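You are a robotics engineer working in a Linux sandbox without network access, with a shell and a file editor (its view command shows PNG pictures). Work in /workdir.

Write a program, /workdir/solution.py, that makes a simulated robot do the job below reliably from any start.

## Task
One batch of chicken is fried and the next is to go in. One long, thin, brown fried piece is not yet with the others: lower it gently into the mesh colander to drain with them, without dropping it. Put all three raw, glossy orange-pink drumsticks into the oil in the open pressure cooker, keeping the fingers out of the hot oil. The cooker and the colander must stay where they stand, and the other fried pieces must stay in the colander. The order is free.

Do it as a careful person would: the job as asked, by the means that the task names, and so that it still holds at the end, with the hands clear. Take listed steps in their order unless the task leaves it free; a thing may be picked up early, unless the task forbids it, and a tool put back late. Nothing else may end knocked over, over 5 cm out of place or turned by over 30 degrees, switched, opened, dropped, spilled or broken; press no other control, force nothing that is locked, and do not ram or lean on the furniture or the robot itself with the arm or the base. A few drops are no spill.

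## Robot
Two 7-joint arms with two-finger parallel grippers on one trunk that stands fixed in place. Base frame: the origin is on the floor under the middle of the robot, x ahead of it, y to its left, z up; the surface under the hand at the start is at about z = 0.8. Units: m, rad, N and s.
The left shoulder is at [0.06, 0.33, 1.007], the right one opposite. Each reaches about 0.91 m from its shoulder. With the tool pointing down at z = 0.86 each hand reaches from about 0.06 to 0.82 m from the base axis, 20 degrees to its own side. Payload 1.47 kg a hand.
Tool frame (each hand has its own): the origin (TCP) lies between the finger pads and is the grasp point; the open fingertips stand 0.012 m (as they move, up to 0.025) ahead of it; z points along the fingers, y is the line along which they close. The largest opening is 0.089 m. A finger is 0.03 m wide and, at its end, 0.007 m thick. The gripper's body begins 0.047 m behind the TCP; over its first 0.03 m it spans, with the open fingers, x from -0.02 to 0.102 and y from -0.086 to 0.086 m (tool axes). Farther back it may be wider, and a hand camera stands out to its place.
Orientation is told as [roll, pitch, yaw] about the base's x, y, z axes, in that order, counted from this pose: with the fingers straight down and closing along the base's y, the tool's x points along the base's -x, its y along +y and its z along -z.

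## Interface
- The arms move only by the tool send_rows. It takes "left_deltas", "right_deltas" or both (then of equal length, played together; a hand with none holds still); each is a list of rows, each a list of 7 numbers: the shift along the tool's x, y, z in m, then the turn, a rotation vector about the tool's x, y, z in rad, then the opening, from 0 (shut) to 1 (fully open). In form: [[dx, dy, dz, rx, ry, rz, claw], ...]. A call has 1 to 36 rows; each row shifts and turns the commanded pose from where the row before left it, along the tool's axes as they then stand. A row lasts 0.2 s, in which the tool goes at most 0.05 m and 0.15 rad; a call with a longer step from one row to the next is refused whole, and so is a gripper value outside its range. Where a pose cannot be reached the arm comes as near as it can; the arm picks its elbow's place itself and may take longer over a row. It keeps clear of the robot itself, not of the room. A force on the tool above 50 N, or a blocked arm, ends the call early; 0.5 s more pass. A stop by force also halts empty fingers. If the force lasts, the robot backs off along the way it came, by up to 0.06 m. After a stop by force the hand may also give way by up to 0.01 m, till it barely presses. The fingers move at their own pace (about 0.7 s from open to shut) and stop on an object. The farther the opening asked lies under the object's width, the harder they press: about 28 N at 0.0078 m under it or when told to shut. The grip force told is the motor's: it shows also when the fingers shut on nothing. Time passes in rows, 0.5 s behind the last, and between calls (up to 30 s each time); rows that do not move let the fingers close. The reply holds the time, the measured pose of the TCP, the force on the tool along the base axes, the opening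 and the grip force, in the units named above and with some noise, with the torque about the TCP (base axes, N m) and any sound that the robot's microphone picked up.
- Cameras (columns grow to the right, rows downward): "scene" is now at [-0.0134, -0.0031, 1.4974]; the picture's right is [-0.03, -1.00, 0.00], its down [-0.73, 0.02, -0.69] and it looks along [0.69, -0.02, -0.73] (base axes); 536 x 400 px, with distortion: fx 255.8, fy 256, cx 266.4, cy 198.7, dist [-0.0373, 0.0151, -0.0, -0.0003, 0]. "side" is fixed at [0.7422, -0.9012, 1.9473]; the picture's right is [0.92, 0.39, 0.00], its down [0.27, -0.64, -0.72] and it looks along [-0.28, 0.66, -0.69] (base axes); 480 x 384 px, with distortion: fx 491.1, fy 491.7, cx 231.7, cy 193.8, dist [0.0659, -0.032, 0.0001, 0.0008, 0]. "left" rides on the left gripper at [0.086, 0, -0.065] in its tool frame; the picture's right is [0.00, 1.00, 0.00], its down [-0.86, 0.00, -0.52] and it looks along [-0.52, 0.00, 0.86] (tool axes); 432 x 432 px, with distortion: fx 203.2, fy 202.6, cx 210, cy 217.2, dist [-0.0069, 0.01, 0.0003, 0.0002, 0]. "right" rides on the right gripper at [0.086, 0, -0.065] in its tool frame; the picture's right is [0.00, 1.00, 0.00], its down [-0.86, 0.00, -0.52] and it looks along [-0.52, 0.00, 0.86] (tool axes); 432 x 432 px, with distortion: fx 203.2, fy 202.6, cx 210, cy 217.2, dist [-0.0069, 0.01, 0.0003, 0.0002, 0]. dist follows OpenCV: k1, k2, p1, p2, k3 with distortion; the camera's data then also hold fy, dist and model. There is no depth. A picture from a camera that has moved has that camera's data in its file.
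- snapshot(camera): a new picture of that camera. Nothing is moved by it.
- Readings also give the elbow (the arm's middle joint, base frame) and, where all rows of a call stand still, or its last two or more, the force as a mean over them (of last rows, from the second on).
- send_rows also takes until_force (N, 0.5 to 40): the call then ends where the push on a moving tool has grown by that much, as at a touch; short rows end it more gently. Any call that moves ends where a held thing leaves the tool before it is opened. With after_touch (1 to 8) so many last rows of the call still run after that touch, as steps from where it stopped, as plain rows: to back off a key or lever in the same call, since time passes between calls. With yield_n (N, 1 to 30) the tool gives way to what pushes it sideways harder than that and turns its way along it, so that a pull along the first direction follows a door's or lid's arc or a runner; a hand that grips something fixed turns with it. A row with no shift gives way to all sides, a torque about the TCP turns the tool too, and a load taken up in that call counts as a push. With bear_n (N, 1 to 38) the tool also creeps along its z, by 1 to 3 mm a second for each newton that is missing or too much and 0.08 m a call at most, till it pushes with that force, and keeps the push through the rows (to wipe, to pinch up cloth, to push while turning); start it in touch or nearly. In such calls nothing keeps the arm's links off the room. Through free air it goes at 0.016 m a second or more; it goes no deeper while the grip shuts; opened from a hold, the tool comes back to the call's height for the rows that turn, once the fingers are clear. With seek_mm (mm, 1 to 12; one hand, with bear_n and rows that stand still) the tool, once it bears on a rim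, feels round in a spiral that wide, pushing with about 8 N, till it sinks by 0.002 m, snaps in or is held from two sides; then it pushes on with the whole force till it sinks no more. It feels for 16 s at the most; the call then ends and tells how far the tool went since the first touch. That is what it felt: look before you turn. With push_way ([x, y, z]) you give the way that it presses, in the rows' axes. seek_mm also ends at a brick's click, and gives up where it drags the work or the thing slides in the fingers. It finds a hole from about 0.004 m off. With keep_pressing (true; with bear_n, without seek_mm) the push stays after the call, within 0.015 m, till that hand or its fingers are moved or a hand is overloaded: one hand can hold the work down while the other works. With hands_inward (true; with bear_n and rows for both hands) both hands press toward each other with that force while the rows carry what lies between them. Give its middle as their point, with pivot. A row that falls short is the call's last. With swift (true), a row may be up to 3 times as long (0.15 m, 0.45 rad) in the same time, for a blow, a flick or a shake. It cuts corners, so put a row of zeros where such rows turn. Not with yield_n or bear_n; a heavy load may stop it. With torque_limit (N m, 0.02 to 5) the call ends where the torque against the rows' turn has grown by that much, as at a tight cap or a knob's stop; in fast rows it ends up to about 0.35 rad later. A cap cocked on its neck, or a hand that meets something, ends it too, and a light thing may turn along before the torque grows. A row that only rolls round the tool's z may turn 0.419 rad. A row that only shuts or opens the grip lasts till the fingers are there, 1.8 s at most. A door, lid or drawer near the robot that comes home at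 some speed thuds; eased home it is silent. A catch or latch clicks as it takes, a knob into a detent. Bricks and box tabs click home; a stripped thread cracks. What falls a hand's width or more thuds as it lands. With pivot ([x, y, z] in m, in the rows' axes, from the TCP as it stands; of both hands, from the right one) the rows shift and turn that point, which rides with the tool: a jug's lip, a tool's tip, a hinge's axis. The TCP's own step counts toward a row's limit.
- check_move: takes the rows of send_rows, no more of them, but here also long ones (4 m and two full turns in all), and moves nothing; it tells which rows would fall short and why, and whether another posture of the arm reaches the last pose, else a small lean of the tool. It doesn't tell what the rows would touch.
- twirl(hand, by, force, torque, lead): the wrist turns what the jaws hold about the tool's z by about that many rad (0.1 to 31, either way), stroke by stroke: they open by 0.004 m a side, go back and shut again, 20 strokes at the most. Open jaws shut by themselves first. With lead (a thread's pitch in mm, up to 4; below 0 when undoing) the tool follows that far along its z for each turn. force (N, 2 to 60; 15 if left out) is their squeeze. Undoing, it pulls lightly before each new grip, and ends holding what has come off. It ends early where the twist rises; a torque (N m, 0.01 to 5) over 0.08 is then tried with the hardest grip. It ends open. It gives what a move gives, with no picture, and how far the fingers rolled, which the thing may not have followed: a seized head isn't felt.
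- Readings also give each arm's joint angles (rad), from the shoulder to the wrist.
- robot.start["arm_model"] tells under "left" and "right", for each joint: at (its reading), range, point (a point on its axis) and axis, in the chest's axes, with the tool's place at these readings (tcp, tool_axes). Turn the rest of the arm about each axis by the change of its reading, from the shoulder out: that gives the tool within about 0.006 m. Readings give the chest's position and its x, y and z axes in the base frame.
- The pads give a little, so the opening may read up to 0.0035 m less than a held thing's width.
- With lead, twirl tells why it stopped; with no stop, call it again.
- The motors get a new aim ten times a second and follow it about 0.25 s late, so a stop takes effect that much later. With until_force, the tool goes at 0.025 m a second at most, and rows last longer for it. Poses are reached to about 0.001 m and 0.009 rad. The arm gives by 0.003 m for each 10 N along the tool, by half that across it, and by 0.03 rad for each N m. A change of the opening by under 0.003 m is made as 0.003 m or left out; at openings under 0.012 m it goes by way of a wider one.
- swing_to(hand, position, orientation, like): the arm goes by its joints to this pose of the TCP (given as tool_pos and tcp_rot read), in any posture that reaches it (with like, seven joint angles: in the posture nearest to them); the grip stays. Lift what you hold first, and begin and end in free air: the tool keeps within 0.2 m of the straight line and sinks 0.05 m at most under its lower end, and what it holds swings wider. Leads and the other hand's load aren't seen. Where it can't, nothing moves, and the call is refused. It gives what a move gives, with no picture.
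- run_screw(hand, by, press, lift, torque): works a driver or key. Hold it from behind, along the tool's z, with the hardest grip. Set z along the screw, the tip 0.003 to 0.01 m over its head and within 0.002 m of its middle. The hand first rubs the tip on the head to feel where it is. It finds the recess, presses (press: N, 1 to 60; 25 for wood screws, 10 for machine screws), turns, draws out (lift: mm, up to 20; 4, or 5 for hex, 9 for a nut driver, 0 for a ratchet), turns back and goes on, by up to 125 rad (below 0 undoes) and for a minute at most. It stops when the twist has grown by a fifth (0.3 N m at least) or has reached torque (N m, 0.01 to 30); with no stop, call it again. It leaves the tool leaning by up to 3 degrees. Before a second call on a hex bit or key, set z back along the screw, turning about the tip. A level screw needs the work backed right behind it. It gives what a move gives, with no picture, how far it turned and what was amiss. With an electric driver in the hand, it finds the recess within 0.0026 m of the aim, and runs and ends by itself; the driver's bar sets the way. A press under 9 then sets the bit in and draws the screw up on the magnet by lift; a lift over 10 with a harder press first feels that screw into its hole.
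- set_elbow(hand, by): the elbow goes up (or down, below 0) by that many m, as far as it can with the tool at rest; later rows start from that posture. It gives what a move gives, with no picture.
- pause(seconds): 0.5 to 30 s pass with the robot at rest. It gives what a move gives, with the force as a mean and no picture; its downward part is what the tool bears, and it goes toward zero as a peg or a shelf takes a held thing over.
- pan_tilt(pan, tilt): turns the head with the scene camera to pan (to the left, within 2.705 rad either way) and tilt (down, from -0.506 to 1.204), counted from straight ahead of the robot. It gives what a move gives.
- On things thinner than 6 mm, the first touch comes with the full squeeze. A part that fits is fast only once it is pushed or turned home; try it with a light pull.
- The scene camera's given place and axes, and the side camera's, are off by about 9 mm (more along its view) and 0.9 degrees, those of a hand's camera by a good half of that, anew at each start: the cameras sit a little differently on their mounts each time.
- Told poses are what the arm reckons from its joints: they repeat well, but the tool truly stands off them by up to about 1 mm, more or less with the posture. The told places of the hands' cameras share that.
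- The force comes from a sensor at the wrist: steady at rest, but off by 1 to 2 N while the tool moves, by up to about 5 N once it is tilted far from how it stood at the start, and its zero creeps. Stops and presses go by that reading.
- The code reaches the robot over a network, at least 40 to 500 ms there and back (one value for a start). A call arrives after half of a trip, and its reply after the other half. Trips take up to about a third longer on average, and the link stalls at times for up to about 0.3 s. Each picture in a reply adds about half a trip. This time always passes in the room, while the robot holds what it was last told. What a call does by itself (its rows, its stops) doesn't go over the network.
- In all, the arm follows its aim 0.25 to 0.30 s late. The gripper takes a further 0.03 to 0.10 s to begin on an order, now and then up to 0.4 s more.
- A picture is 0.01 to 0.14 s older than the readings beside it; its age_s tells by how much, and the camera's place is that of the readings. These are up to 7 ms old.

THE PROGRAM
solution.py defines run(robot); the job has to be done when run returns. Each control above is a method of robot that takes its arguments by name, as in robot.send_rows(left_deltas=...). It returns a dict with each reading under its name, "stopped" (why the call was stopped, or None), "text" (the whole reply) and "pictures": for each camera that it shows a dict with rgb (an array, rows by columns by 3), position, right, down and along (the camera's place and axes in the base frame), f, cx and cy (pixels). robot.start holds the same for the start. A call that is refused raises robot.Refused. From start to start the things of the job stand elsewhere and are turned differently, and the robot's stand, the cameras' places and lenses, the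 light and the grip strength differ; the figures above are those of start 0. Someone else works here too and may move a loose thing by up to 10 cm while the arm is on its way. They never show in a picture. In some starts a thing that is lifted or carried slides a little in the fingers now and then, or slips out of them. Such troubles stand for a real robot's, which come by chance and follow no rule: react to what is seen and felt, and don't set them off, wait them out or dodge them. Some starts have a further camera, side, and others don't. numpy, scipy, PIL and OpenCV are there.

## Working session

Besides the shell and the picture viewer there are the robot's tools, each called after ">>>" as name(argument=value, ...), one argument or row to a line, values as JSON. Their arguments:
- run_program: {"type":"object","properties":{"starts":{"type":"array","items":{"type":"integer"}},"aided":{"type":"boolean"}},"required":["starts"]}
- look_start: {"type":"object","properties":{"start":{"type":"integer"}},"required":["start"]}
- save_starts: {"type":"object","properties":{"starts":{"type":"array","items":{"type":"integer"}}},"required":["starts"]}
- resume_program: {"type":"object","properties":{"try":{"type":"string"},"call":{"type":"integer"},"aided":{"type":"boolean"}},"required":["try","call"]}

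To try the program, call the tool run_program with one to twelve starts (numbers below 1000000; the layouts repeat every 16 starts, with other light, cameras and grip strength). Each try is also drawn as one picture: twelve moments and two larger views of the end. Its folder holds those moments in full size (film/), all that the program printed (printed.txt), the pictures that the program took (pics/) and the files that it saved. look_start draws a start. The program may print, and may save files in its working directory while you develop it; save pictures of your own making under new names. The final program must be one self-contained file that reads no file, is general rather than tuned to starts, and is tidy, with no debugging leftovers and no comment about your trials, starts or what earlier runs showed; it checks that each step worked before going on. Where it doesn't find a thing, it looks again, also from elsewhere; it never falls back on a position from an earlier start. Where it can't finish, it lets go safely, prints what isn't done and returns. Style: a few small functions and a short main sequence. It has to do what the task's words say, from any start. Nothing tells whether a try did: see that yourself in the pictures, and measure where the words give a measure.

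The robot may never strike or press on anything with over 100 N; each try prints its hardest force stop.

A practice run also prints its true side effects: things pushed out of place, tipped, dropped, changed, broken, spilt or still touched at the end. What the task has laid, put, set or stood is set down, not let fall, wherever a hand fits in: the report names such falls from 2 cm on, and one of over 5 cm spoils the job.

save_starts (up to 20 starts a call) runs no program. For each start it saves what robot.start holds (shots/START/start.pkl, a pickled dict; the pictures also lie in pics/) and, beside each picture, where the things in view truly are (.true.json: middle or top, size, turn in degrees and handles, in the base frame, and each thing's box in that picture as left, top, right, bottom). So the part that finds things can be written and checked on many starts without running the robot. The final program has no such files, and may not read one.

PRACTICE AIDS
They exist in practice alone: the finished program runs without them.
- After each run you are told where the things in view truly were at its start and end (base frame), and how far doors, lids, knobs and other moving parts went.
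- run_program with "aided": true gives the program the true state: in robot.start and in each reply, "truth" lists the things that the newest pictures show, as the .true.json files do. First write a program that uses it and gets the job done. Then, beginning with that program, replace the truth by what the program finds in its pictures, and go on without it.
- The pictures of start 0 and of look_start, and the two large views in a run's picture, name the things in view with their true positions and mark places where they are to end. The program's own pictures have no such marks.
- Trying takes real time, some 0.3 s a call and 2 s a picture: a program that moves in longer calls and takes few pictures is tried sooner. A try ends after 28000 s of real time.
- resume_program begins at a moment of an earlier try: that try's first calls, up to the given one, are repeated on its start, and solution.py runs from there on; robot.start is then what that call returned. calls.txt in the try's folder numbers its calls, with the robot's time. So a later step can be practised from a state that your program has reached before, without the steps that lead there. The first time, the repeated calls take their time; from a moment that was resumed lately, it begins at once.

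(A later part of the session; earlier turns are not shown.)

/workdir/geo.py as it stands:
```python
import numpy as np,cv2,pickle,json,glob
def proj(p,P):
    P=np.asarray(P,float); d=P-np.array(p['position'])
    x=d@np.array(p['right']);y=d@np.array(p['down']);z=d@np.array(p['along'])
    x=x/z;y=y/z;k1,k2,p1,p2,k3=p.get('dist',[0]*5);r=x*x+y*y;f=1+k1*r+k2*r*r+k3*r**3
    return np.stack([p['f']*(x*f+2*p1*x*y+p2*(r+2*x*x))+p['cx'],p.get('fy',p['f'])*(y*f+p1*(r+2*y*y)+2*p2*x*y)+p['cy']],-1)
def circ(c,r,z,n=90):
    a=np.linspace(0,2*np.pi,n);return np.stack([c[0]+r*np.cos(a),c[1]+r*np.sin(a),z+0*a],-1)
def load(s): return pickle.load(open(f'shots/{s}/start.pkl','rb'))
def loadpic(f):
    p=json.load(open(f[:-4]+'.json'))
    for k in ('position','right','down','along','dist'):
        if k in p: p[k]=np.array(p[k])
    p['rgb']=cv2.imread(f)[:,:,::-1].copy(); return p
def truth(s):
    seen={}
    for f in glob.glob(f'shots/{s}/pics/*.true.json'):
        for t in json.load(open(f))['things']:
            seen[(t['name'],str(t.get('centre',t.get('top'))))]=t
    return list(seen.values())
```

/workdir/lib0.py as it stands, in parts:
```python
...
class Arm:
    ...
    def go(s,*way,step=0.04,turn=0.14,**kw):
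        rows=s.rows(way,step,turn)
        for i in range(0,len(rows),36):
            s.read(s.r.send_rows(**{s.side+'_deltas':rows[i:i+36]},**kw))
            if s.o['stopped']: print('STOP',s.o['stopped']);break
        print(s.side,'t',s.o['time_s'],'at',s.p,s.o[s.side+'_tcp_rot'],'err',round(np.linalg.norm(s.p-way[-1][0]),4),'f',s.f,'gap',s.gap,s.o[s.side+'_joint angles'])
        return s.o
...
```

View /workdir/v/a.png

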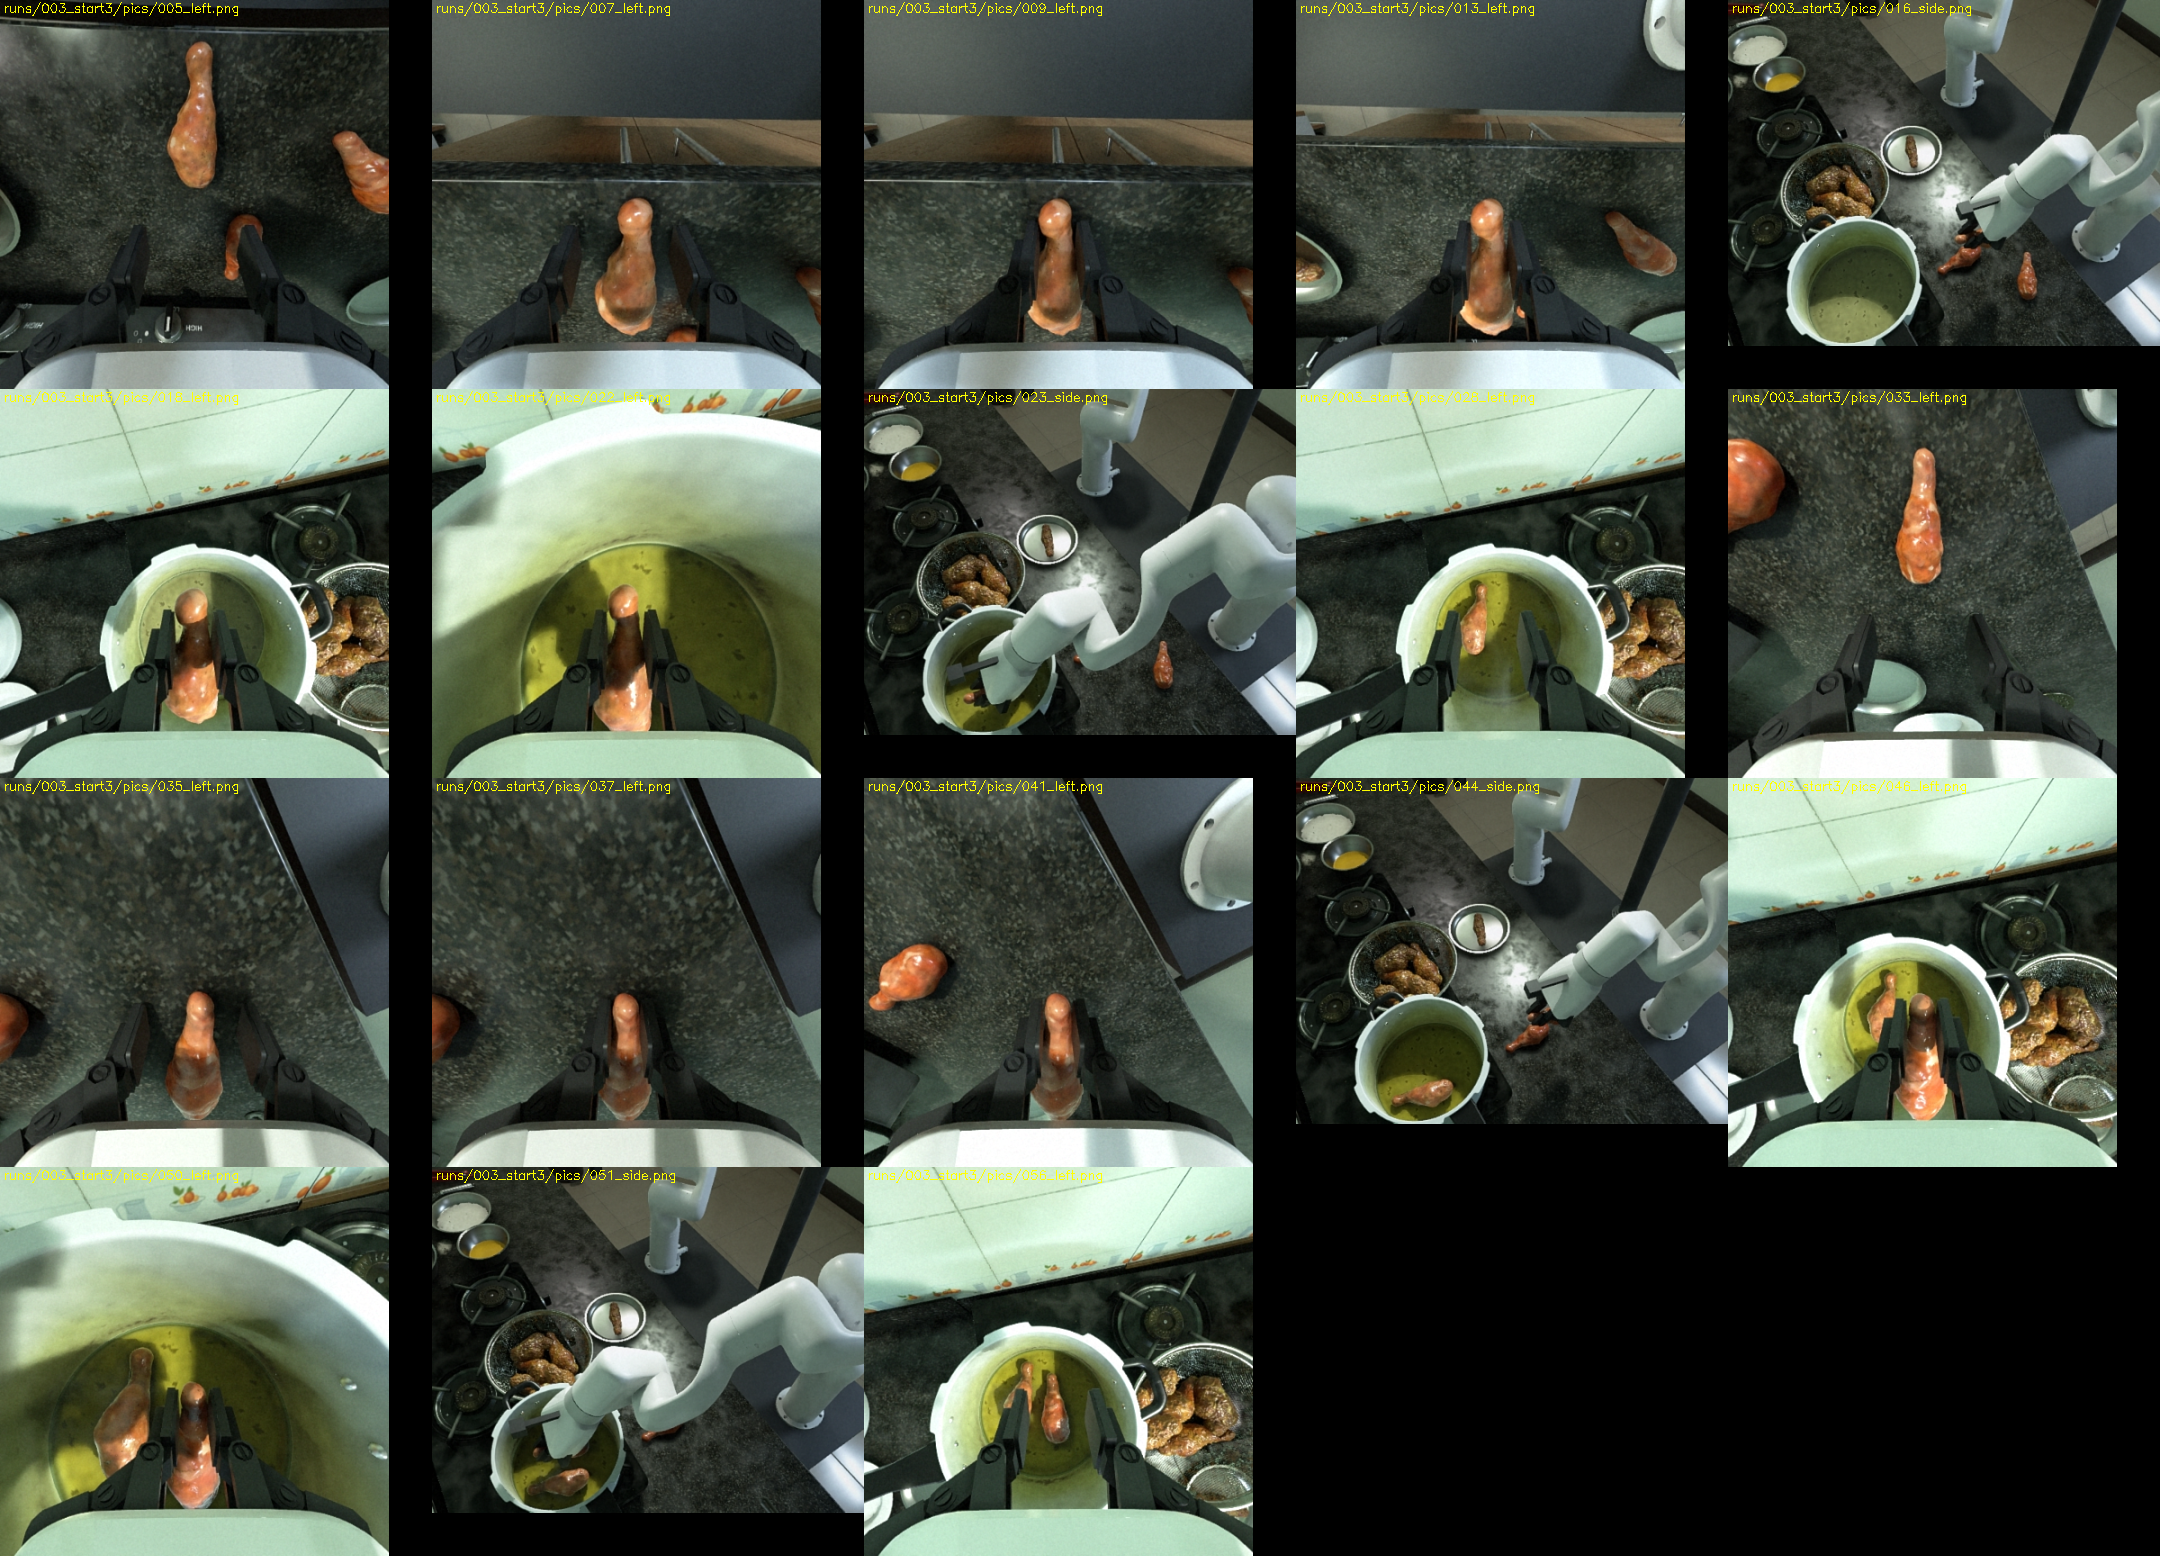

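```bash
cd /workdir; python3 - <<'E'
from geo import *
ps=[loadpic(f'runs/003_start3/pics/{n:03d}_left.png') for n in (18,22,50,56)]
row=[]
for p in ps:
    r=0.105
    a=np.linspace(-1.9,1.5,440)[None,:];z=np.linspace(1.06,0.93,390)[:,None]
    P=np.stack([0.672+r*np.cos(a)+0*z,0.19+r*np.sin(a)+0*z,z+0*a],-1)
    uv=proj(p,P).astype(np.float32)
    im=cv2.remap(p['rgb'][:,:,::-1].copy(),uv[...,0],uv[...,1],cv2.INTER_CUBIC)
    for zz in np.arange(0.94,1.06,0.01):
        y=int((1.06-zz)/0.13*389);cv2.line(im,(0,y),(12,y),(0,0,255));cv2.line(im,(215,y),(225,y),(0,0,255));cv2.putText(im,f'{zz:.2f}',(14,y+4),0,0.35,(0,0,255))
    row.append(im)
b=np.hstack([cv2.resize(ps[2]['rgb'][150:400,60:360,::-1],(880,733),interpolation=cv2.INTER_CUBIC),cv2.resize(ps[1]['rgb'][150:400,60:360,::-1],(880,733),interpolation=cv2.INTER_CUBIC)])
cv2.imwrite('v/a.png',cv2.resize(np.vstack([np.hstack(row),b]),None,fx=0.8,fy=0.8,interpolation=cv2.INTER_AREA))
E
```

```text
(no output)
```

View /workdir/v/a.png

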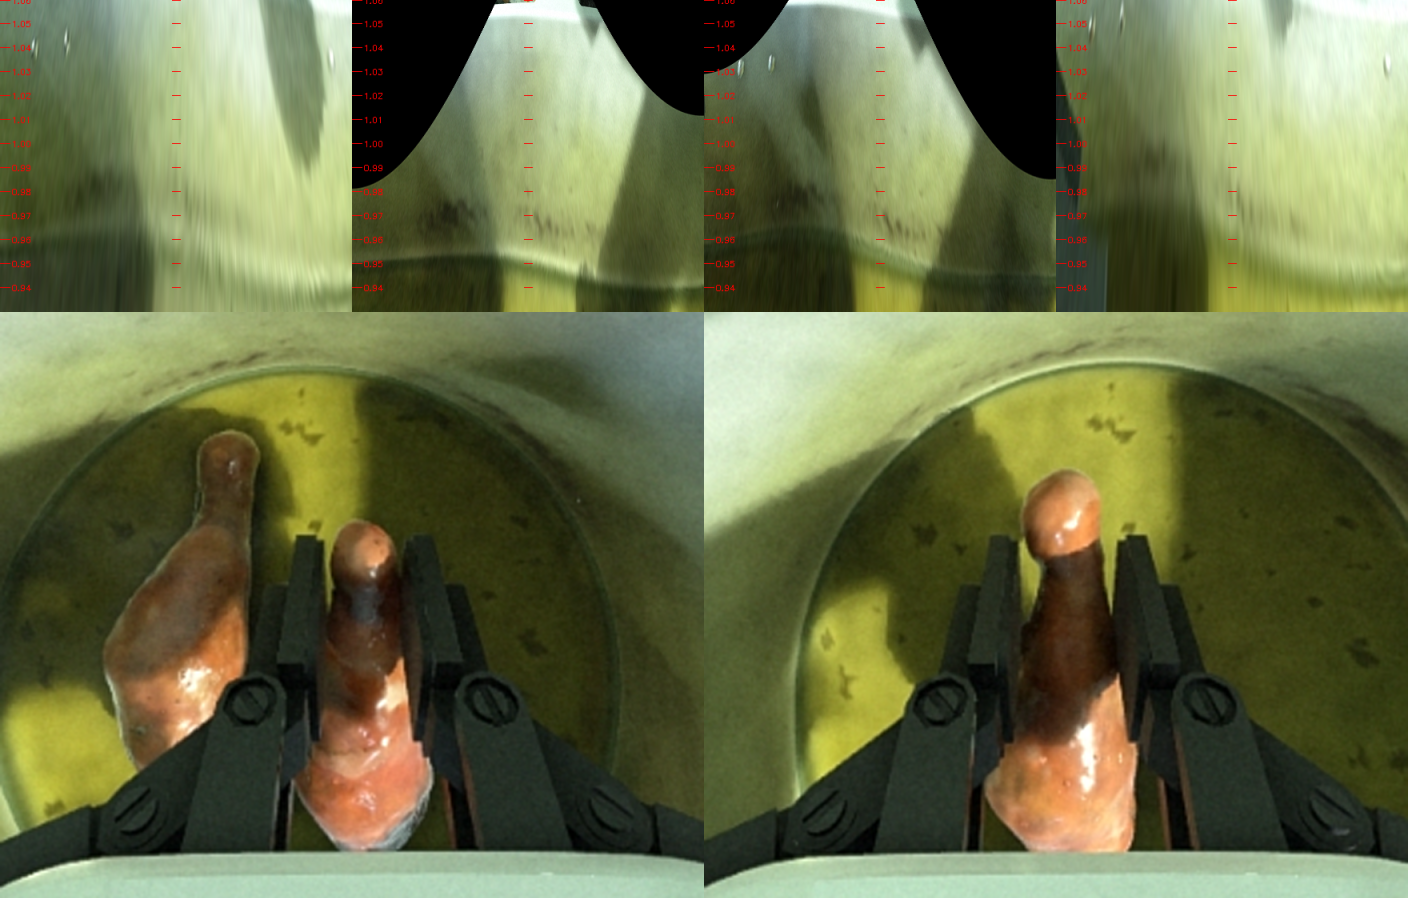

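>>> save_starts(
  starts=[16,17,18,19,20,21,22,23,24,25,26,27,28,29,30,31,32,33,34,35],
)

```text
shots/16: start.pkl, pics/000_scene.true.json, pics/000_right.true.json, pics/000_left.true.json, pics/000_side.true.json
shots/17: start.pkl, pics/000_scene.true.json, pics/000_right.true.json, pics/000_left.true.json, pics/000_side.true.json
shots/18: start.pkl, pics/000_scene.true.json, pics/000_right.true.json, pics/000_left.true.json, pics/000_side.true.json
shots/19: start.pkl, pics/000_scene.true.json, pics/000_right.true.json, pics/000_left.true.json, pics/000_side.true.json
shots/20: start.pkl, pics/000_scene.true.json, pics/000_right.true.json, pics/000_left.true.json, pics/000_side.true.json
shots/21: start.pkl, pics/000_scene.true.json, pics/000_right.true.json, pics/000_left.true.json, pics/000_side.true.json
shots/22: start.pkl, pics/000_scene.true.json, pics/000_right.true.json, pics/000_left.true.json, pics/000_side.true.json
shots/23: start.pkl, pics/000_scene.true.json, pics/000_right.true.json, pics/000_left.true.json, pics/000_side.true.json
shots/24: start.pkl, pics/000_scene.true.json, pics/000_right.true.json, pics/000_left.true.json, pics/000_side.true.json
shots/25: start.pkl, pics/000_scene.true.json, pics/000_right.true.json, pics/000_left.true.json, pics/000_side.true.json
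shots/26: start.pkl, pics/000_scene.true.json, pics/000_right.true.json, pics/000_left.true.json, pics/000_side.true.json
shots/27: start.pkl, pics/000_scene.true.json, pics/000_right.true.json, pics/000_left.true.json, pics/000_side.true.json
shots/28: start.pkl, pics/000_scene.true.json, pics/000_right.true.json, pics/000_left.true.json, pics/000_side.true.json
shots/29: start.pkl, pics/000_scene.true.json, pics/000_right.true.json, pics/000_left.true.json, pics/000_side.true.json
shots/30: start.pkl, pics/000_scene.true.json, pics/000_right.true.json, pics/000_left.true.json, pics/000_side.true.json
shots/31: start.pkl, pics/000_scene.true.json, pics/000_right.true.json, pics/000_left.true.json, pics/000_side.true.json
shots/32: start.pkl, pics/000_scene.true.json, pics/000_right.true.json, pics/000_left.true.json, pics/000_side.true.json
shots/33: start.pkl, pics/000_scene.true.json, pics/000_right.true.json, pics/000_left.true.json, pics/000_side.true.json
shots/34: start.pkl, pics/000_scene.true.json, pics/000_right.true.json, pics/000_left.true.json, pics/000_side.true.json
shots/35: start.pkl, pics/000_scene.true.json, pics/000_right.true.json, pics/000_left.true.json, pics/000_side.true.json
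```

```bash
cd /workdir; cat lib0.py > solution.py; cat >> solution.py <<'E'
def frame(yaw,tilt=0,roll=0):
    return Rot.from_euler('z',yaw).as_matrix()@Rot.from_euler('x',roll).as_matrix()@Rot.from_euler('y',-tilt).as_matrix()@np.diag([1.,-1,-1])
def path(p0,p1,y0,y1,t0=0,t1=0):
    n=int(abs(y1-y0)/1.0)+1
    return [(np.array(p0)+(np.array(p1)-p0)*i/n,frame(y0+(y1-y0)*i/n,t0+(t1-t0)*i/n)) for i in range(1,n+1)]
def run(robot):
    L=Arm(robot,'left');Rr=Arm(robot,'right')
    T={}
    def snap(c):
        o=robot.snapshot(camera=c)
        for t in o['truth']: T[t['name'],str(t.get('centre',t.get('top')))]=t
    robot.pan_tilt(pan=0.1,tilt=0.87)
    Rr.go(*path(Rr.p,[0.36,-0.33,1.16],np.pi,0))
    L.go(*path(L.p,[0.36,0.42,1.16],-np.pi,0))
    snap('scene');snap('left');snap('right')
    y=[t for t in T.values() if t['name']=='colander'][0]['top'][1]
    L.go(([0.52,y+0.13,1.24],frame(0,0.5)));snap('left')
    L.go(([0.36,0.42,1.16],frame(0)))
    t=[t for t in T.values() if t['name'].startswith('long')][0]
    Rr.go(*path(Rr.p,np.array(t['centre'])+[0,0,0.13],0,1.9));snap('right')
    pickle.dump(list(T.values()),open('truth.pkl','wb'))
E
```

```text
(no output)
```

>>> run_program(
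  starts=[100,101,106,107,108,109,110,111],
  aided=true,
)

```text
start 100: the program ran to its end; ended at 22 s after 11 calls; force stops 0; side effects: none; picture: runs/005_start100/film.png
truly, at the start (base frame, m): long fried chicken piece middle [0.351, -0.336, 0.819], turned -90.0 degrees; colander top [0.609, -0.002, 0.916], turned -90.0 degrees; marinated drumstick middle [0.341, 0.094, 0.822], turned 38.0 degrees; cooker top [0.672, 0.24, 0.935], turned -83.0 degrees; marinated drumstick middle [0.271, 0.309, 0.82], turned -87.0 degrees; marinated drumstick middle [0.307, -0.046, 0.82], turned 147.0 degrees; fried drumstick middle [0.565, -0.012, 0.936], turned -90.0 degrees
truly, at the end (base frame, m): long fried chicken piece middle [0.351, -0.336, 0.819], turned -90.0 degrees; colander top [0.609, -0.002, 0.916], turned -90.0 degrees; marinated drumstick middle [0.341, 0.094, 0.822], turned 38.0 degrees; cooker top [0.672, 0.24, 0.935], turned -83.0 degrees; marinated drumstick middle [0.271, 0.309, 0.82], turned -87.0 degrees; marinated drumstick middle [0.307, -0.046, 0.82], turned 147.0 degrees; steel plate middle [0.35, -0.341, 0.811], turned -90.0 degrees; right burner knob middle [0.511, -0.243, 0.858], turned to -0.0 degrees (shut 0.0, open 170.0); pan support middle [0.632, -0.289, 0.912], turned -94.0 degrees; middle burner knob middle [0.517, -0.08, 0.858], turned to -0.0 degrees (shut 0.0, open 170.0); egg bowl middle [0.565, -0.56, 0.835], turned -90.0 degrees; pressure cooker middle [0.664, 0.303, 0.993], turned -83.0 degrees; fried thigh middle [0.615, -0.061, 0.938], turned -90.0 degrees; fried drumstick middle [0.565, -0.012, 0.936], turned -90.0 degrees; raw chicken plate middle [0.535, 0.535, 0.809], turned -90.0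 degrees; pan support middle [0.65, 0.239, 0.912], turned -87.0 degrees
truly, parts that move: right burner knob turns from 0 (shut) to 170 (open) degrees: -0 at the start, -0 to -0 on the way, -0 at the end; middle burner knob turns from 0 (shut) to 170 (open) degrees: -0 at the start, -0 to -0 on the way, -0 at the end; left burner knob turns from 0 (shut) to 170 (open) degrees: -0 at the start, -0 to -0 on the way, -0 at the end
right t 6.5 at [ 0.36   -0.3304  1.1594] [-0.005, -0.004, 3.141] err 0.0007 f [ 0.   0.3 -0.1] gap 0.0887 [-0.075, -0.538, 0.044, 1.979, 0.028, 1.703, -0.033]
left t 11.8 at [0.3604 0.4207 1.1587] [-0.002, -0.003, 3.142] err 0.0015 f [ 0.  -0.1  0.2] gap 0.0887 [-0.182, -0.497, -0.073, 1.951, -0.038, 1.688, -0.25]
left t 15.2 at [0.5189 0.1285 1.2414] [0.003, 0.499, -3.138] err 0.0018 f [ 0.3 -0.7  0.4] gap 0.0887 [-0.066, -0.218, 0.485, 1.63, -0.105, 1.248, 0.445]
left t 18.4 at [0.3621 0.4194 1.16  ] [-0.004, 0.005, 3.14] err 0.0022 f [0.1 0.3 0.2] gap 0.0887 [-0.194, -0.497, -0.061, 1.951, -0.031, 1.682, -0.253]
right t 21.8 at [ 0.3522 -0.3368  0.9491] [-0.002, -0.002, -1.236] err 0.0014 f [0.2 0.4 0.1] gap 0.0887 [0.367, -0.649, -0.344, 2.632, -0.229, 1.143, -1.721]

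start 101: the program ran to its end; ended at 23 s after 11 calls; force stops 0; side effects: none; picture: runs/005_start101/film.png
truly, at the start (base frame, m): long fried chicken piece middle [0.351, -0.051, 0.819], turned -90.0 degrees; colander top [0.609, 0.048, 0.916], turned -90.0 degrees; marinated drumstick middle [0.399, 0.421, 0.822], turned -66.0 degrees; marinated drumstick middle [0.238, 0.379, 0.82], turned -152.0 degrees; marinated drumstick middle [0.334, 0.245, 0.82], turned -23.0 degrees; fried drumstick middle [0.565, 0.038, 0.936], turned -90.0 degrees; mesh colander middle [0.609, 0.048, 0.945], turned -90.0 degrees; fried thigh middle [0.594, 0.105, 0.943], turned -90.0 degrees; fried thigh middle [0.615, -0.011, 0.938], turned -90.0 degrees; middle burner knob middle [0.517, -0.03, 0.858], turned to -0.0 degrees (shut 0.0, open 170.0); fried drumstick middle [0.631, 0.047, 0.938], turned -90.0 degrees; steel plate middle [0.35, -0.056, 0.811], turned -90.0 degrees
truly, at the end (base frame, m): long fried chicken piece middle [0.351, -0.051, 0.819], turned -90.0 degrees; colander top [0.609, 0.048, 0.916], turned -90.0 degrees; marinated drumstick middle [0.399, 0.421, 0.822], turned -66.0 degrees; cooker top [0.672, 0.29, 0.935], turned -83.0 degrees; marinated drumstick middle [0.238, 0.379, 0.82], turned -152.0 degrees; marinated drumstick middle [0.334, 0.245, 0.82], turned -23.0 degrees; steel plate middle [0.35, -0.056, 0.811], turned -90.0 degrees; middle burner knob middle [0.517, -0.03, 0.858], turned to -0.0 degrees (shut 0.0, open 170.0); right burner knob middle [0.511, -0.193, 0.858], turned to -0.0 degrees (shut 0.0, open 170.0); fried drumstick middle [0.565, 0.038, 0.936], turned -90.0 degrees; fried thigh middle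 [0.615, -0.011, 0.938], turned -90.0 degrees; mesh colander middle [0.609, 0.048, 0.945], turned -90.0 degrees; fried thigh middle [0.594, 0.105, 0.943], turned -90.0 degrees; fried drumstick middle [0.631, 0.047, 0.938], turned -90.0 degrees; left burner knob middle [0.525, 0.2, 0.858], turned to -0.0 degrees (shut 0.0, open 170.0); small fried chicken piece middle [0.642, 0.123, 0.944], turned -89.0 degrees
truly, parts that move: middle burner knob turns from 0 (shut) to 170 (open) degrees: -0 at the start, -0 to -0 on the way, -0 at the end; right burner knob turns from 0 (shut) to 170 (open) degrees: -0 at the start, -0 to -0 on the way, -0 at the end; left burner knob turns from 0 (shut) to 170 (open) degrees: -0 at the start, -0 to -0 on the way, -0 at the end
right t 6.9 at [ 0.3607 -0.3295  1.1603] [0.0, 0.004, 3.14] err 0.0009 f [ 0.1 -0.1 -0.2] gap 0.0887 [0.049, -0.541, -0.03, 1.981, -0.016, 1.698, 0.023]
left t 12.4 at [0.3597 0.4201 1.1607] [0.004, -0.002, -3.14] err 0.0008 f [-0.3 -0.1  0.2] gap 0.0887 [0.131, -0.525, -0.278, 1.944, -0.136, 1.707, -0.127]
left t 16.4 at [0.5194 0.1775 1.2395] [-0.003, 0.499, 3.135] err 0.0009 f [-0.2 -0.2  0.2] gap 0.0887 [0.229, -0.265, 0.141, 1.71, -0.148, 1.229, 0.384]
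left t 19.1 at [0.3596 0.4201 1.1595] [-0.001, 0.007, -3.135] err 0.0006 f [-0.1 -0.2  0.2] gap 0.0887 [0.127, -0.534, -0.272, 1.957, -0.14, 1.695, -0.12]
right t 22.7 at [ 0.3488 -0.0505  0.9475] [-0.003, -0.004, -1.236] err 0.0027 f [0.1 0.  0. ] gap 0.0887 [0.614, -0.201, 0.148, 2.309, 0.031, 1.037, -1.162]

start 106: the program ran to its end; ended at 24 s after 11 calls; force stops 0; side effects: none; picture: runs/005_start106/film.png
truly, at the start (base frame, m): long fried chicken piece middle [0.351, -0.356, 0.819], turned -90.0 degrees; colander top [0.609, 0.048, 0.916], turned -90.0 degrees; marinated drumstick middle [0.211, 0.118, 0.822], turned -90.0 degrees; cooker top [0.672, 0.29, 0.935], turned -83.0 degrees; marinated drumstick middle [0.425, 0.283, 0.82], turned -164.0 degrees; marinated drumstick middle [0.411, -0.042, 0.82], turned 11.0 degrees; fried drumstick middle [0.565, 0.038, 0.936], turned -90.0 degrees; fried thigh middle [0.615, -0.011, 0.938], turned -90.0 degrees; mesh colander middle [0.609, 0.048, 0.945], turned -90.0 degrees; middle burner knob middle [0.517, -0.03, 0.858], turned to -0.0 degrees (shut 0.0, open 170.0); fried thigh middle [0.594, 0.105, 0.943], turned -90.0 degrees
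truly, at the end (base frame, m): long fried chicken piece middle [0.351, -0.356, 0.819], turned -90.0 degrees; colander top [0.609, 0.048, 0.916], turned -90.0 degrees; marinated drumstick middle [0.211, 0.118, 0.822], turned -90.0 degrees; cooker top [0.672, 0.29, 0.935], turned -83.0 degrees; marinated drumstick middle [0.425, 0.283, 0.82], turned -164.0 degrees; marinated drumstick middle [0.411, -0.042, 0.82], turned 11.0 degrees; steel plate middle [0.35, -0.361, 0.811], turned -90.0 degrees; right burner knob middle [0.511, -0.193, 0.858], turned to -0.0 degrees (shut 0.0, open 170.0); egg bowl middle [0.565, -0.51, 0.835], turned -90.0 degrees; pan support middle [0.632, -0.239, 0.912], turned -94.0 degrees; pressure cooker middle [0.664, 0.353, 0.993], turned -83.0 degrees; middle burner knob middle [0.517, -0.03, 0.858], turned to -0.0 degrees (shut 0.0, open 170.0); pan support middle [0.65, 0.289, 0.912], turned -87.0 degrees; left burner knob middle [0.525, 0.2, 0.858], turned to -0.0 degrees (shut 0.0, open 170.0); raw chicken plate middle [0.535, 0.585, 0.809], turned -90.0 degrees; fried thigh middle [0.615, -0.011, 0.938], turned -90.0 degrees
truly, parts that move: middle burner knob turns from 0 (shut) to 170 (open) degrees: -0 at the start, -0 to -0 on the way, -0 at the end; right burner knob turns from 0 (shut) to 170 (open) degrees: -0 at the start, -0 to -0 on the way, -0 at the end; left burner knob turns from 0 (shut) to 170 (open) degrees: -0 at the start, -0 to -0 on the way, -0 at the end
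right t 6.9 at [ 0.359  -0.3305  1.1593] [-0.005, -0.004, 3.136] err 0.0013 f [-0.1 -0.1  0. ] gap 0.0887 [-0.073, -0.539, 0.044, 1.979, 0.026, 1.705, -0.028]
left t 12.4 at [0.3603 0.4209 1.1598] [0.003, -0.002, 3.14] err 0.001 f [-0.1 -0.3  0.3] gap 0.0887 [-0.068, -0.503, -0.152, 1.946, -0.072, 1.695, -0.211]
left t 16.6 at [0.5198 0.1781 1.2401] [0.002, 0.502, -3.135] err 0.0002 f [-0.1  0.1  0.5] gap 0.0887 [0.033, -0.276, 0.295, 1.709, -0.087, 1.222, 0.354]
left t 20.1 at [0.3616 0.4202 1.1611] [-0.005, 0.0, 3.14] err 0.002 f [-0.5 -0.4  0. ] gap 0.0887 [-0.07, -0.499, -0.145, 1.943, -0.075, 1.693, -0.208]
right t 23.6 at [ 0.3523 -0.3562  0.9492] [0.005, -0.001, -1.232] err 0.0013 f [ 0.2 -0.3  0.1] gap 0.0887 [0.349, -0.663, -0.389, 2.632, -0.26, 1.143, -1.763]

start 107: the program ran to its end; ended at 22 s after 11 calls; force stops 0; side effects: none; picture: runs/005_start107/film.png
truly, at the start (base frame, m): long fried chicken piece middle [0.351, -0.009, 0.819], turned -90.0 degrees; colander top [0.609, 0.048, 0.916], turned -90.0 degrees; marinated drumstick middle [0.395, 0.415, 0.822], turned -158.0 degrees; cooker top [0.672, 0.29, 0.935], turned -83.0 degrees; marinated drumstick middle [0.229, 0.487, 0.82], turned 82.0 degrees; marinated drumstick middle [0.345, 0.169, 0.82], turned -128.0 degrees; fried drumstick middle [0.565, 0.038, 0.936], turned -90.0 degrees; fried thigh middle [0.594, 0.105, 0.943], turned -90.0 degrees; mesh colander middle [0.609, 0.048, 0.945], turned -90.0 degrees
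truly, at the end (base frame, m): long fried chicken piece middle [0.351, -0.009, 0.819], turned -90.0 degrees; colander top [0.609, 0.048, 0.916], turned -90.0 degrees; marinated drumstick middle [0.395, 0.415, 0.822], turned -158.0 degrees; cooker top [0.672, 0.29, 0.935], turned -83.0 degrees; marinated drumstick middle [0.229, 0.487, 0.82], turned 82.0 degrees; marinated drumstick middle [0.345, 0.169, 0.82], turned -128.0 degrees; steel plate middle [0.35, -0.014, 0.811], turned -90.0 degrees; middle burner knob middle [0.517, -0.03, 0.858], turned to -0.0 degrees (shut 0.0, open 170.0); fried drumstick middle [0.565, 0.038, 0.936], turned -90.0 degrees; right burner knob middle [0.511, -0.193, 0.858], turned to -0.0 degrees (shut 0.0, open 170.0); fried thigh middle [0.615, -0.011, 0.938], turned -90.0 degrees; mesh colander middle [0.609, 0.048, 0.945], turned -90.0 degrees; fried thigh middle [0.594, 0.105, 0.943], turned -90.0 degrees; fried drumstick middle [0.631, 0.047, 0.938], turned -90.0 degrees; left burner knob middle [0.525, 0.2, 0.858], turned to -0.0 degrees (shut 0.0, open 170.0); small fried chicken piece middle [0.642, 0.123, 0.944], turned -89.0 degrees
truly, parts that move: right burner knob turns from 0 (shut) to 170 (open) degrees: -0 at the start, -0 to -0 on the way, -0 at the end; left burner knob turns from 0 (shut) to 170 (open) degrees: -0 at the start, -0 to -0 on the way, -0 at the end; middle burner knob turns from 0 (shut) to 170 (open) degrees: -0 at the start, -0 to -0 on the way, -0 at the end
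right t 6.9 at [ 0.3598 -0.3308  1.1608] [-0.004, -0.001, 3.14] err 0.0011 f [0. 0. 0.] gap 0.0887 [0.15, -0.543, -0.099, 1.976, -0.047, 1.705, 0.061]
left t 12.4 at [0.3602 0.4202 1.1601] [0.0, -0.002, -3.136] err 0.0003 f [-0.1 -0.2  0.6] gap 0.0887 [-0.017, -0.506, -0.182, 1.946, -0.089, 1.696, -0.182]
left t 15.3 at [0.5191 0.1768 1.2402] [-0.002, 0.497, 3.14] err 0.0015 f [-0.2 -0.5 -0.1] gap 0.0887 [0.086, -0.269, 0.257, 1.703, -0.103, 1.23, 0.36]
left t 17.8 at [0.3597 0.4212 1.1588] [0.005, 0.005, 3.136] err 0.0017 f [ 0.3 -0.5  0.1] gap 0.0887 [-0.024, -0.515, -0.182, 1.958, -0.084, 1.686, -0.199]
right t 21.4 at [ 0.3501 -0.0087  0.9474] [-0.002, -0.005, -1.239] err 0.0019 f [ 0.1 -0.1 -0.2] gap 0.0887 [0.698, -0.096, 0.136, 2.204, 0.01, 1.037, -1.075]

start 108: the program ran to its end; ended at 21 s after 11 calls; force stops 0; side effects: none; picture: runs/005_start108/film.png
truly, at the start (base frame, m): long fried chicken piece middle [0.351, -0.175, 0.819], turned -90.0 degrees; colander top [0.609, -0.002, 0.916], turned -90.0 degrees; marinated drumstick middle [0.389, 0.392, 0.822], turned -13.0 degrees; cooker top [0.672, 0.24, 0.935], turned -83.0 degrees; marinated drumstick middle [0.239, 0.226, 0.82], turned 92.0 degrees; marinated drumstick middle [0.319, -0.002, 0.82], turned -71.0 degrees; fried drumstick middle [0.565, -0.012, 0.936], turned -90.0 degrees; fried thigh middle [0.594, 0.055, 0.943], turned -90.0 degrees; pressure cooker middle [0.664, 0.303, 0.993], turned -83.0 degrees; left burner knob middle [0.525, 0.15, 0.858], turned to -0.0 degrees (shut 0.0, open 170.0); mesh colander middle [0.609, -0.002, 0.945], turned -90.0 degrees; fried thigh middle [0.615, -0.061, 0.938], turned -90.0 degrees; middle burner knob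 middle [0.517, -0.08, 0.858], turned to -0.0 degrees (shut 0.0, open 170.0); small fried chicken piece middle [0.642, 0.073, 0.944], turned -89.0 degrees
truly, at the end (base frame, m): long fried chicken piece middle [0.351, -0.175, 0.819], turned -90.0 degrees; colander top [0.609, -0.002, 0.916], turned -90.0 degrees; marinated drumstick middle [0.389, 0.392, 0.822], turned -13.0 degrees; cooker top [0.672, 0.24, 0.935], turned -83.0 degrees; marinated drumstick middle [0.239, 0.226, 0.82], turned 92.0 degrees; marinated drumstick middle [0.319, -0.002, 0.82], turned -71.0 degrees; steel plate middle [0.35, -0.18, 0.811], turned -90.0 degrees; right burner knob middle [0.511, -0.243, 0.858], turned to -0.0 degrees (shut 0.0, open 170.0); middle burner knob middle [0.517, -0.08, 0.858], turned to -0.0 degrees (shut 0.0, open 170.0); fried drumstick middle [0.565, -0.012, 0.936], turned -90.0 degrees; fried thigh middle [0.615, -0.061, 0.938], turned -90.0 degrees; pan support middle [0.632, -0.289, 0.912], turned -94.0 degrees; mesh colander middle [0.609, -0.002, 0.945], turned -90.0 degrees; fried drumstick middle [0.631, -0.003, 0.938], turned -90.0 degrees; fried thigh middle [0.594, 0.055, 0.943], turned -90.0 degrees; small fried chicken piece middle [0.665, 0.026, 0.935], turned -90.0 degrees
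truly, parts that move: left burner knob turns from 0 (shut) to 170 (open) degrees: -0 at the start, -0 to -0 on the way, -0 at the end; middle burner knob turns from 0 (shut) to 170 (open) degrees: -0 at the start, -0 to -0 on the way, -0 at the end; right burner knob turns from 0 (shut) to 170 (open) degrees: -0 at the start, -0 to -0 on the way, -0 at the end
right t 6.5 at [ 0.36   -0.3302  1.1607] [0.004, -0.002, -3.142] err 0.0007 f [ 0.1 -0.6  0.3] gap 0.0888 [-0.065, -0.538, 0.042, 1.976, 0.019, 1.705, -0.026]
left t 12.0 at [0.3607 0.4202 1.1587] [0.004, -0.002, 3.141] err 0.0015 f [ 0.2 -0.2  0.5] gap 0.0888 [-0.07, -0.503, -0.15, 1.951, -0.068, 1.691, -0.209]
left t 14.7 at [0.5197 0.1267 1.2393] [-0.005, 0.503, -3.14] err 0.0015 f [ 0.   0.2 -0.1] gap 0.0888 [0.049, -0.202, 0.401, 1.632, -0.15, 1.246, 0.478]
left t 17.2 at [0.3608 0.421  1.1602] [0.0, 0.002, 3.138] err 0.0013 f [ 0.1 -0.4  0.7] gap 0.0888 [-0.072, -0.503, -0.148, 1.948, -0.072, 1.689, -0.215]
right t 20.6 at [ 0.3512 -0.1741  0.9498] [0.0, 0.0, -1.236] err 0.0012 f [-0.2 -0.5  0.3] gap 0.0888 [0.499, -0.463, -0.007, 2.532, -0.005, 1.07, -1.412]

start 109: the program ran to its end; ended at 15 s after 11 calls; force stops 0; side effects: none; picture: runs/005_start109/film.png
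truly, at the start (base frame, m): long fried chicken piece middle [0.351, -0.092, 0.819], turned -90.0 degrees; colander top [0.609, 0.048, 0.916], turned -90.0 degrees; marinated drumstick middle [0.454, 0.391, 0.822], turned 22.0 degrees; marinated drumstick middle [0.269, 0.421, 0.82], turned -28.0 degrees; marinated drumstick middle [0.302, 0.098, 0.82], turned 173.0 degrees; fried drumstick middle [0.565, 0.038, 0.936], turned -90.0 degrees; mesh colander middle [0.609, 0.048, 0.945], turned -90.0 degrees; fried thigh middle [0.594, 0.105, 0.943], turned -90.0 degrees; fried thigh middle [0.615, -0.011, 0.938], turned -90.0 degrees; middle burner knob middle [0.517, -0.03, 0.858], turned to -0.0 degrees (shut 0.0, open 170.0); fried drumstick middle [0.631, 0.047, 0.938], turned -90.0 degrees; pressure cooker middle [0.664, 0.353, 0.993], turned -83.0 degrees
truly, at the end (base frame, m): long fried chicken piece middle [0.351, -0.092, 0.819], turned -90.0 degrees; colander top [0.609, 0.048, 0.916], turned -90.0 degrees; marinated drumstick middle [0.454, 0.391, 0.822], turned 22.0 degrees; marinated drumstick middle [0.269, 0.421, 0.82], turned -28.0 degrees; marinated drumstick middle [0.302, 0.098, 0.82], turned 173.0 degrees; steel plate middle [0.35, -0.097, 0.811], turned -90.0 degrees; middle burner knob middle [0.517, -0.03, 0.858], turned to -0.0 degrees (shut 0.0, open 170.0); right burner knob middle [0.511, -0.193, 0.858], turned to -0.0 degrees (shut 0.0, open 170.0); fried drumstick middle [0.565, 0.038, 0.936], turned -90.0 degrees; fried thigh middle [0.615, -0.011, 0.938], turned -90.0 degrees; mesh colander middle [0.609, 0.048, 0.945], turned -90.0 degrees; fried thigh middle [0.594, 0.105, 0.943], turned -90.0 degrees; fried drumstick middle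 [0.631, 0.047, 0.938], turned -90.0 degrees; pan support middle [0.632, -0.239, 0.912], turned -94.0 degrees; onion sliver middle [0.673, -0.103, 0.896], turned 82.0 degrees; left burner knob middle [0.525, 0.2, 0.858], turned to -0.0 degrees (shut 0.0, open 170.0)
truly, parts that move: middle burner knob turns from 0 (shut) to 170 (open) degrees: -0 at the start, -0 to -0 on the way, -0 at the end; right burner knob turns from 0 (shut) to 170 (open) degrees: -0 at the start, -0 to -0 on the way, -0 at the end; left burner knob turns from 0 (shut) to 170 (open) degrees: -0 at the start, -0 to -0 on the way, -0 at the end
right t 6.7 at [ 0.3599 -0.33    1.1612] [-0.002, 0.004, -3.142] err 0.0012 f [-0.1 -0.2 -0.2] gap 0.0888 [0.045, -0.543, -0.03, 1.979, -0.014, 1.7, 0.017]
left t 9.9 at [0.3485 0.4001 1.2239] [-0.002, 0.003, 1.554] err 0.0679 f [ 0.2 -0.1  0.4] gap 0.0888 [-2.62, -1.264, 0.37, 1.531, 0.92, 2.693, 3.06]
left t 11.0 at [0.3485 0.4001 1.2241] [-0.002, 0.002, 1.554] err 0.2811 f [-0.4  0.1  0.1] gap 0.0888 [-2.62, -1.264, 0.37, 1.529, 0.92, 2.693, 3.061]
left t 11.9 at [0.3485 0.4002 1.2242] [-0.002, 0.002, 1.554] err 0.0682 f [0.1 0.2 0.1] gap 0.0888 [-2.62, -1.264, 0.37, 1.529, 0.92, 2.693, 3.061]
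right t 15.3 at [ 0.3495 -0.0921  0.9481] [-0.008, -0.005, -1.241] err 0.0018 f [-0.3  0.1  0.1] gap 0.0888 [0.611, -0.29, 0.073, 2.391, 0.021, 1.049, -1.232]

start 110: the program ran to its end; ended at 20 s after 11 calls; force stops 0; side effects: none; picture: runs/005_start110/film.png
truly, at the start (base frame, m): long fried chicken piece middle [0.269, -0.225, 0.819], turned -90.0 degrees; colander top [0.609, -0.002, 0.916], turned -90.0 degrees; marinated drumstick middle [0.423, 0.306, 0.822], turned -50.0 degrees; cooker top [0.672, 0.24, 0.935], turned -83.0 degrees; marinated drumstick middle [0.241, 0.376, 0.82], turned -5.0 degrees; marinated drumstick middle [0.391, 0.146, 0.82], turned 166.0 degrees; fried drumstick middle [0.565, -0.012, 0.936], turned -90.0 degrees; fried thigh middle [0.594, 0.055, 0.943], turned -90.0 degrees; mesh colander middle [0.609, -0.002, 0.945], turned -90.0 degrees; fried thigh middle [0.615, -0.061, 0.938], turned -90.0 degrees; pressure cooker middle [0.664, 0.303, 0.993], turned -83.0 degrees; middle burner knob middle [0.517, -0.08, 0.858], turned to -0.0 degrees (shut 0.0, open 170.0); fried drumstick middle [0.631, -0.003, 0.938], turned -90.0 degrees; left burner knob middle [0.525, 0.15, 0.858], turned to -0.0 degrees (shut 0.0, open 170.0); small fried chicken piece middle [0.642, 0.073, 0.944], turned -89.0 degrees
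truly, at the end (base frame, m): long fried chicken piece middle [0.269, -0.225, 0.819], turned -90.0 degrees; colander top [0.609, -0.002, 0.916], turned -90.0 degrees; marinated drumstick middle [0.423, 0.306, 0.822], turned -50.0 degrees; cooker top [0.672, 0.24, 0.935], turned -83.0 degrees; marinated drumstick middle [0.241, 0.376, 0.82], turned -5.0 degrees; marinated drumstick middle [0.391, 0.146, 0.82], turned 166.0 degrees; steel plate middle [0.268, -0.23, 0.811], turned -90.0 degrees; right burner knob middle [0.511, -0.243, 0.858], turned to -0.0 degrees (shut 0.0, open 170.0); middle burner knob middle [0.517, -0.08, 0.858], turned to -0.0 degrees (shut 0.0, open 170.0); pan support middle [0.632, -0.289, 0.912], turned -94.0 degrees; fried drumstick middle [0.565, -0.012, 0.936], turned -90.0 degrees; pressure cooker middle [0.664, 0.303, 0.993], turned -83.0 degrees; fried thigh middle [0.615, -0.061, 0.938], turned -90.0 degrees; mesh colander middle [0.609, -0.002, 0.945], turned -90.0 degrees; raw chicken plate middle [0.535, 0.535, 0.809], turned -90.0 degrees; pan support middle [0.65, 0.239, 0.912], turned -87.0 degrees
truly, parts that move: middle burner knob turns from 0 (shut) to 170 (open) degrees: -0 at the start, -0 to -0 on the way, -0 at the end; left burner knob turns from 0 (shut) to 170 (open) degrees: -0 at the start, -0 to -0 on the way, -0 at the end; right burner knob turns from 0 (shut) to 170 (open) degrees: -0 at the start, -0 to -0 on the way, -0 at the end
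right t 6.5 at [ 0.3601 -0.3301  1.1606] [-0.005, -0.002, 3.134] err 0.0006 f [ 0.2 -0.3  0.1] gap 0.0888 [0.141, -0.541, -0.093, 1.976, -0.044, 1.707, 0.063]
left t 11.8 at [0.3604 0.4198 1.1591] [0.003, -0.004, 3.136] err 0.001 f [ 0.1 -0.1  0.4] gap 0.0888 [0.145, -0.525, -0.288, 1.948, -0.141, 1.705, -0.127]
left t 14.5 at [0.5211 0.1278 1.2399] [0.0, 0.504, -3.135] err 0.0011 f [1.2 0.4 0.6] gap 0.0888 [0.257, -0.188, 0.223, 1.63, -0.201, 1.251, 0.513]
left t 16.9 at [0.3597 0.4216 1.1609] [-0.002, 0.006, 3.135] err 0.0019 f [ 0.1 -0.3  0.1] gap 0.0888 [0.136, -0.531, -0.281, 1.948, -0.143, 1.7, -0.134]
right t 20.3 at [ 0.2682 -0.2259  0.9488] [-0.003, -0.007, -1.233] err 0.0012 f [ 0.3  0.  -0.3] gap 0.0888 [0.714, -0.895, -0.208, 2.777, -0.176, 1.258, -1.271]

start 111: the program ran to its end; ended at 23 s after 11 calls; force stops 0; side effects: none; picture: runs/005_start111/film.png
truly, at the start (base frame, m): long fried chicken piece middle [0.351, -0.328, 0.819], turned -90.0 degrees; colander top [0.609, -0.002, 0.916], turned -90.0 degrees; marinated drumstick middle [0.365, 0.152, 0.822], turned 147.0 degrees; cooker top [0.672, 0.24, 0.935], turned -83.0 degrees; marinated drumstick middle [0.316, 0.299, 0.82], turned -101.0 degrees; marinated drumstick middle [0.301, -0.084, 0.82], turned -163.0 degrees; fried drumstick middle [0.565, -0.012, 0.936], turned -90.0 degrees; fried thigh middle [0.615, -0.061, 0.938], turned -90.0 degrees; mesh colander middle [0.609, -0.002, 0.945], turned -90.0 degrees; middle burner knob middle [0.517, -0.08, 0.858], turned to -0.0 degrees (shut 0.0, open 170.0); right burner knob middle [0.511, -0.243, 0.858], turned to -0.0 degrees (shut 0.0, open 170.0); fried thigh middle [0.594, 0.055, 0.943], turned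 -90.0 degrees; fried drumstick middle [0.631, -0.003, 0.938], turned -90.0 degrees
truly, at the end (base frame, m): long fried chicken piece middle [0.351, -0.328, 0.819], turned -90.0 degrees; colander top [0.609, -0.002, 0.916], turned -90.0 degrees; marinated drumstick middle [0.365, 0.152, 0.822], turned 147.0 degrees; cooker top [0.672, 0.24, 0.935], turned -83.0 degrees; marinated drumstick middle [0.316, 0.299, 0.82], turned -101.0 degrees; marinated drumstick middle [0.301, -0.084, 0.82], turned -163.0 degrees; steel plate middle [0.35, -0.333, 0.811], turned -90.0 degrees; right burner knob middle [0.511, -0.243, 0.858], turned to -0.0 degrees (shut 0.0, open 170.0); pan support middle [0.632, -0.289, 0.912], turned -94.0 degrees; middle burner knob middle [0.517, -0.08, 0.858], turned to -0.0 degrees (shut 0.0, open 170.0); egg bowl middle [0.565, -0.56, 0.835], turned -90.0 degrees; fried thigh middle [0.615, -0.061, 0.938], turned -90.0 degrees; pressure cooker middle [0.664, 0.303, 0.993], turned -83.0 degrees; fried drumstick middle [0.565, -0.012, 0.936], turned -90.0 degrees; raw chicken plate middle [0.535, 0.535, 0.809], turned -90.0 degrees; mesh colander middle [0.609, -0.002, 0.945], turned -90.0 degrees
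truly, parts that move: middle burner knob turns from 0 (shut) to 170 (open) degrees: -0 at the start, -0 to -0 on the way, -0 at the end; right burner knob turns from 0 (shut) to 170 (open) degrees: -0 at the start, -0 to -0 on the way, -0 at the end; left burner knob turns from 0 (shut) to 170 (open) degrees: -0 at the start, -0 to -0 on the way, -0 at the end
right t 6.7 at [ 0.3591 -0.3295  1.1602] [0.002, 0.0, -3.142] err 0.001 f [0.  0.1 0.1] gap 0.0888 [0.253, -0.553, -0.159, 1.979, -0.086, 1.709, 0.106]
left t 12.2 at [0.3594 0.4203 1.1604] [0.004, -0.002, -3.141] err 0.0008 f [-0.2  0.1 -0.1] gap 0.0888 [0.023, -0.511, -0.209, 1.946, -0.099, 1.7, -0.173]
left t 15.4 at [0.5205 0.1271 1.2395] [-0.009, 0.501, 3.138] err 0.0011 f [-0.1  0.   0.1] gap 0.0888 [0.143, -0.192, 0.323, 1.625, -0.176, 1.255, 0.489]
left t 18.9 at [0.3599 0.4196 1.1582] [0.003, 0.002, 3.14] err 0.0018 f [ 0.1 -0.3  0. ] gap 0.0888 [0.037, -0.518, -0.218, 1.957, -0.103, 1.691, -0.168]
right t 22.4 at [ 0.3516 -0.3274  0.9494] [-0.004, 0.004, -1.237] err 0.0009 f [ 0.1  0.  -0.1] gap 0.0888 [0.702, -0.747, -0.599, 2.616, -0.419, 1.211, -1.511]
```

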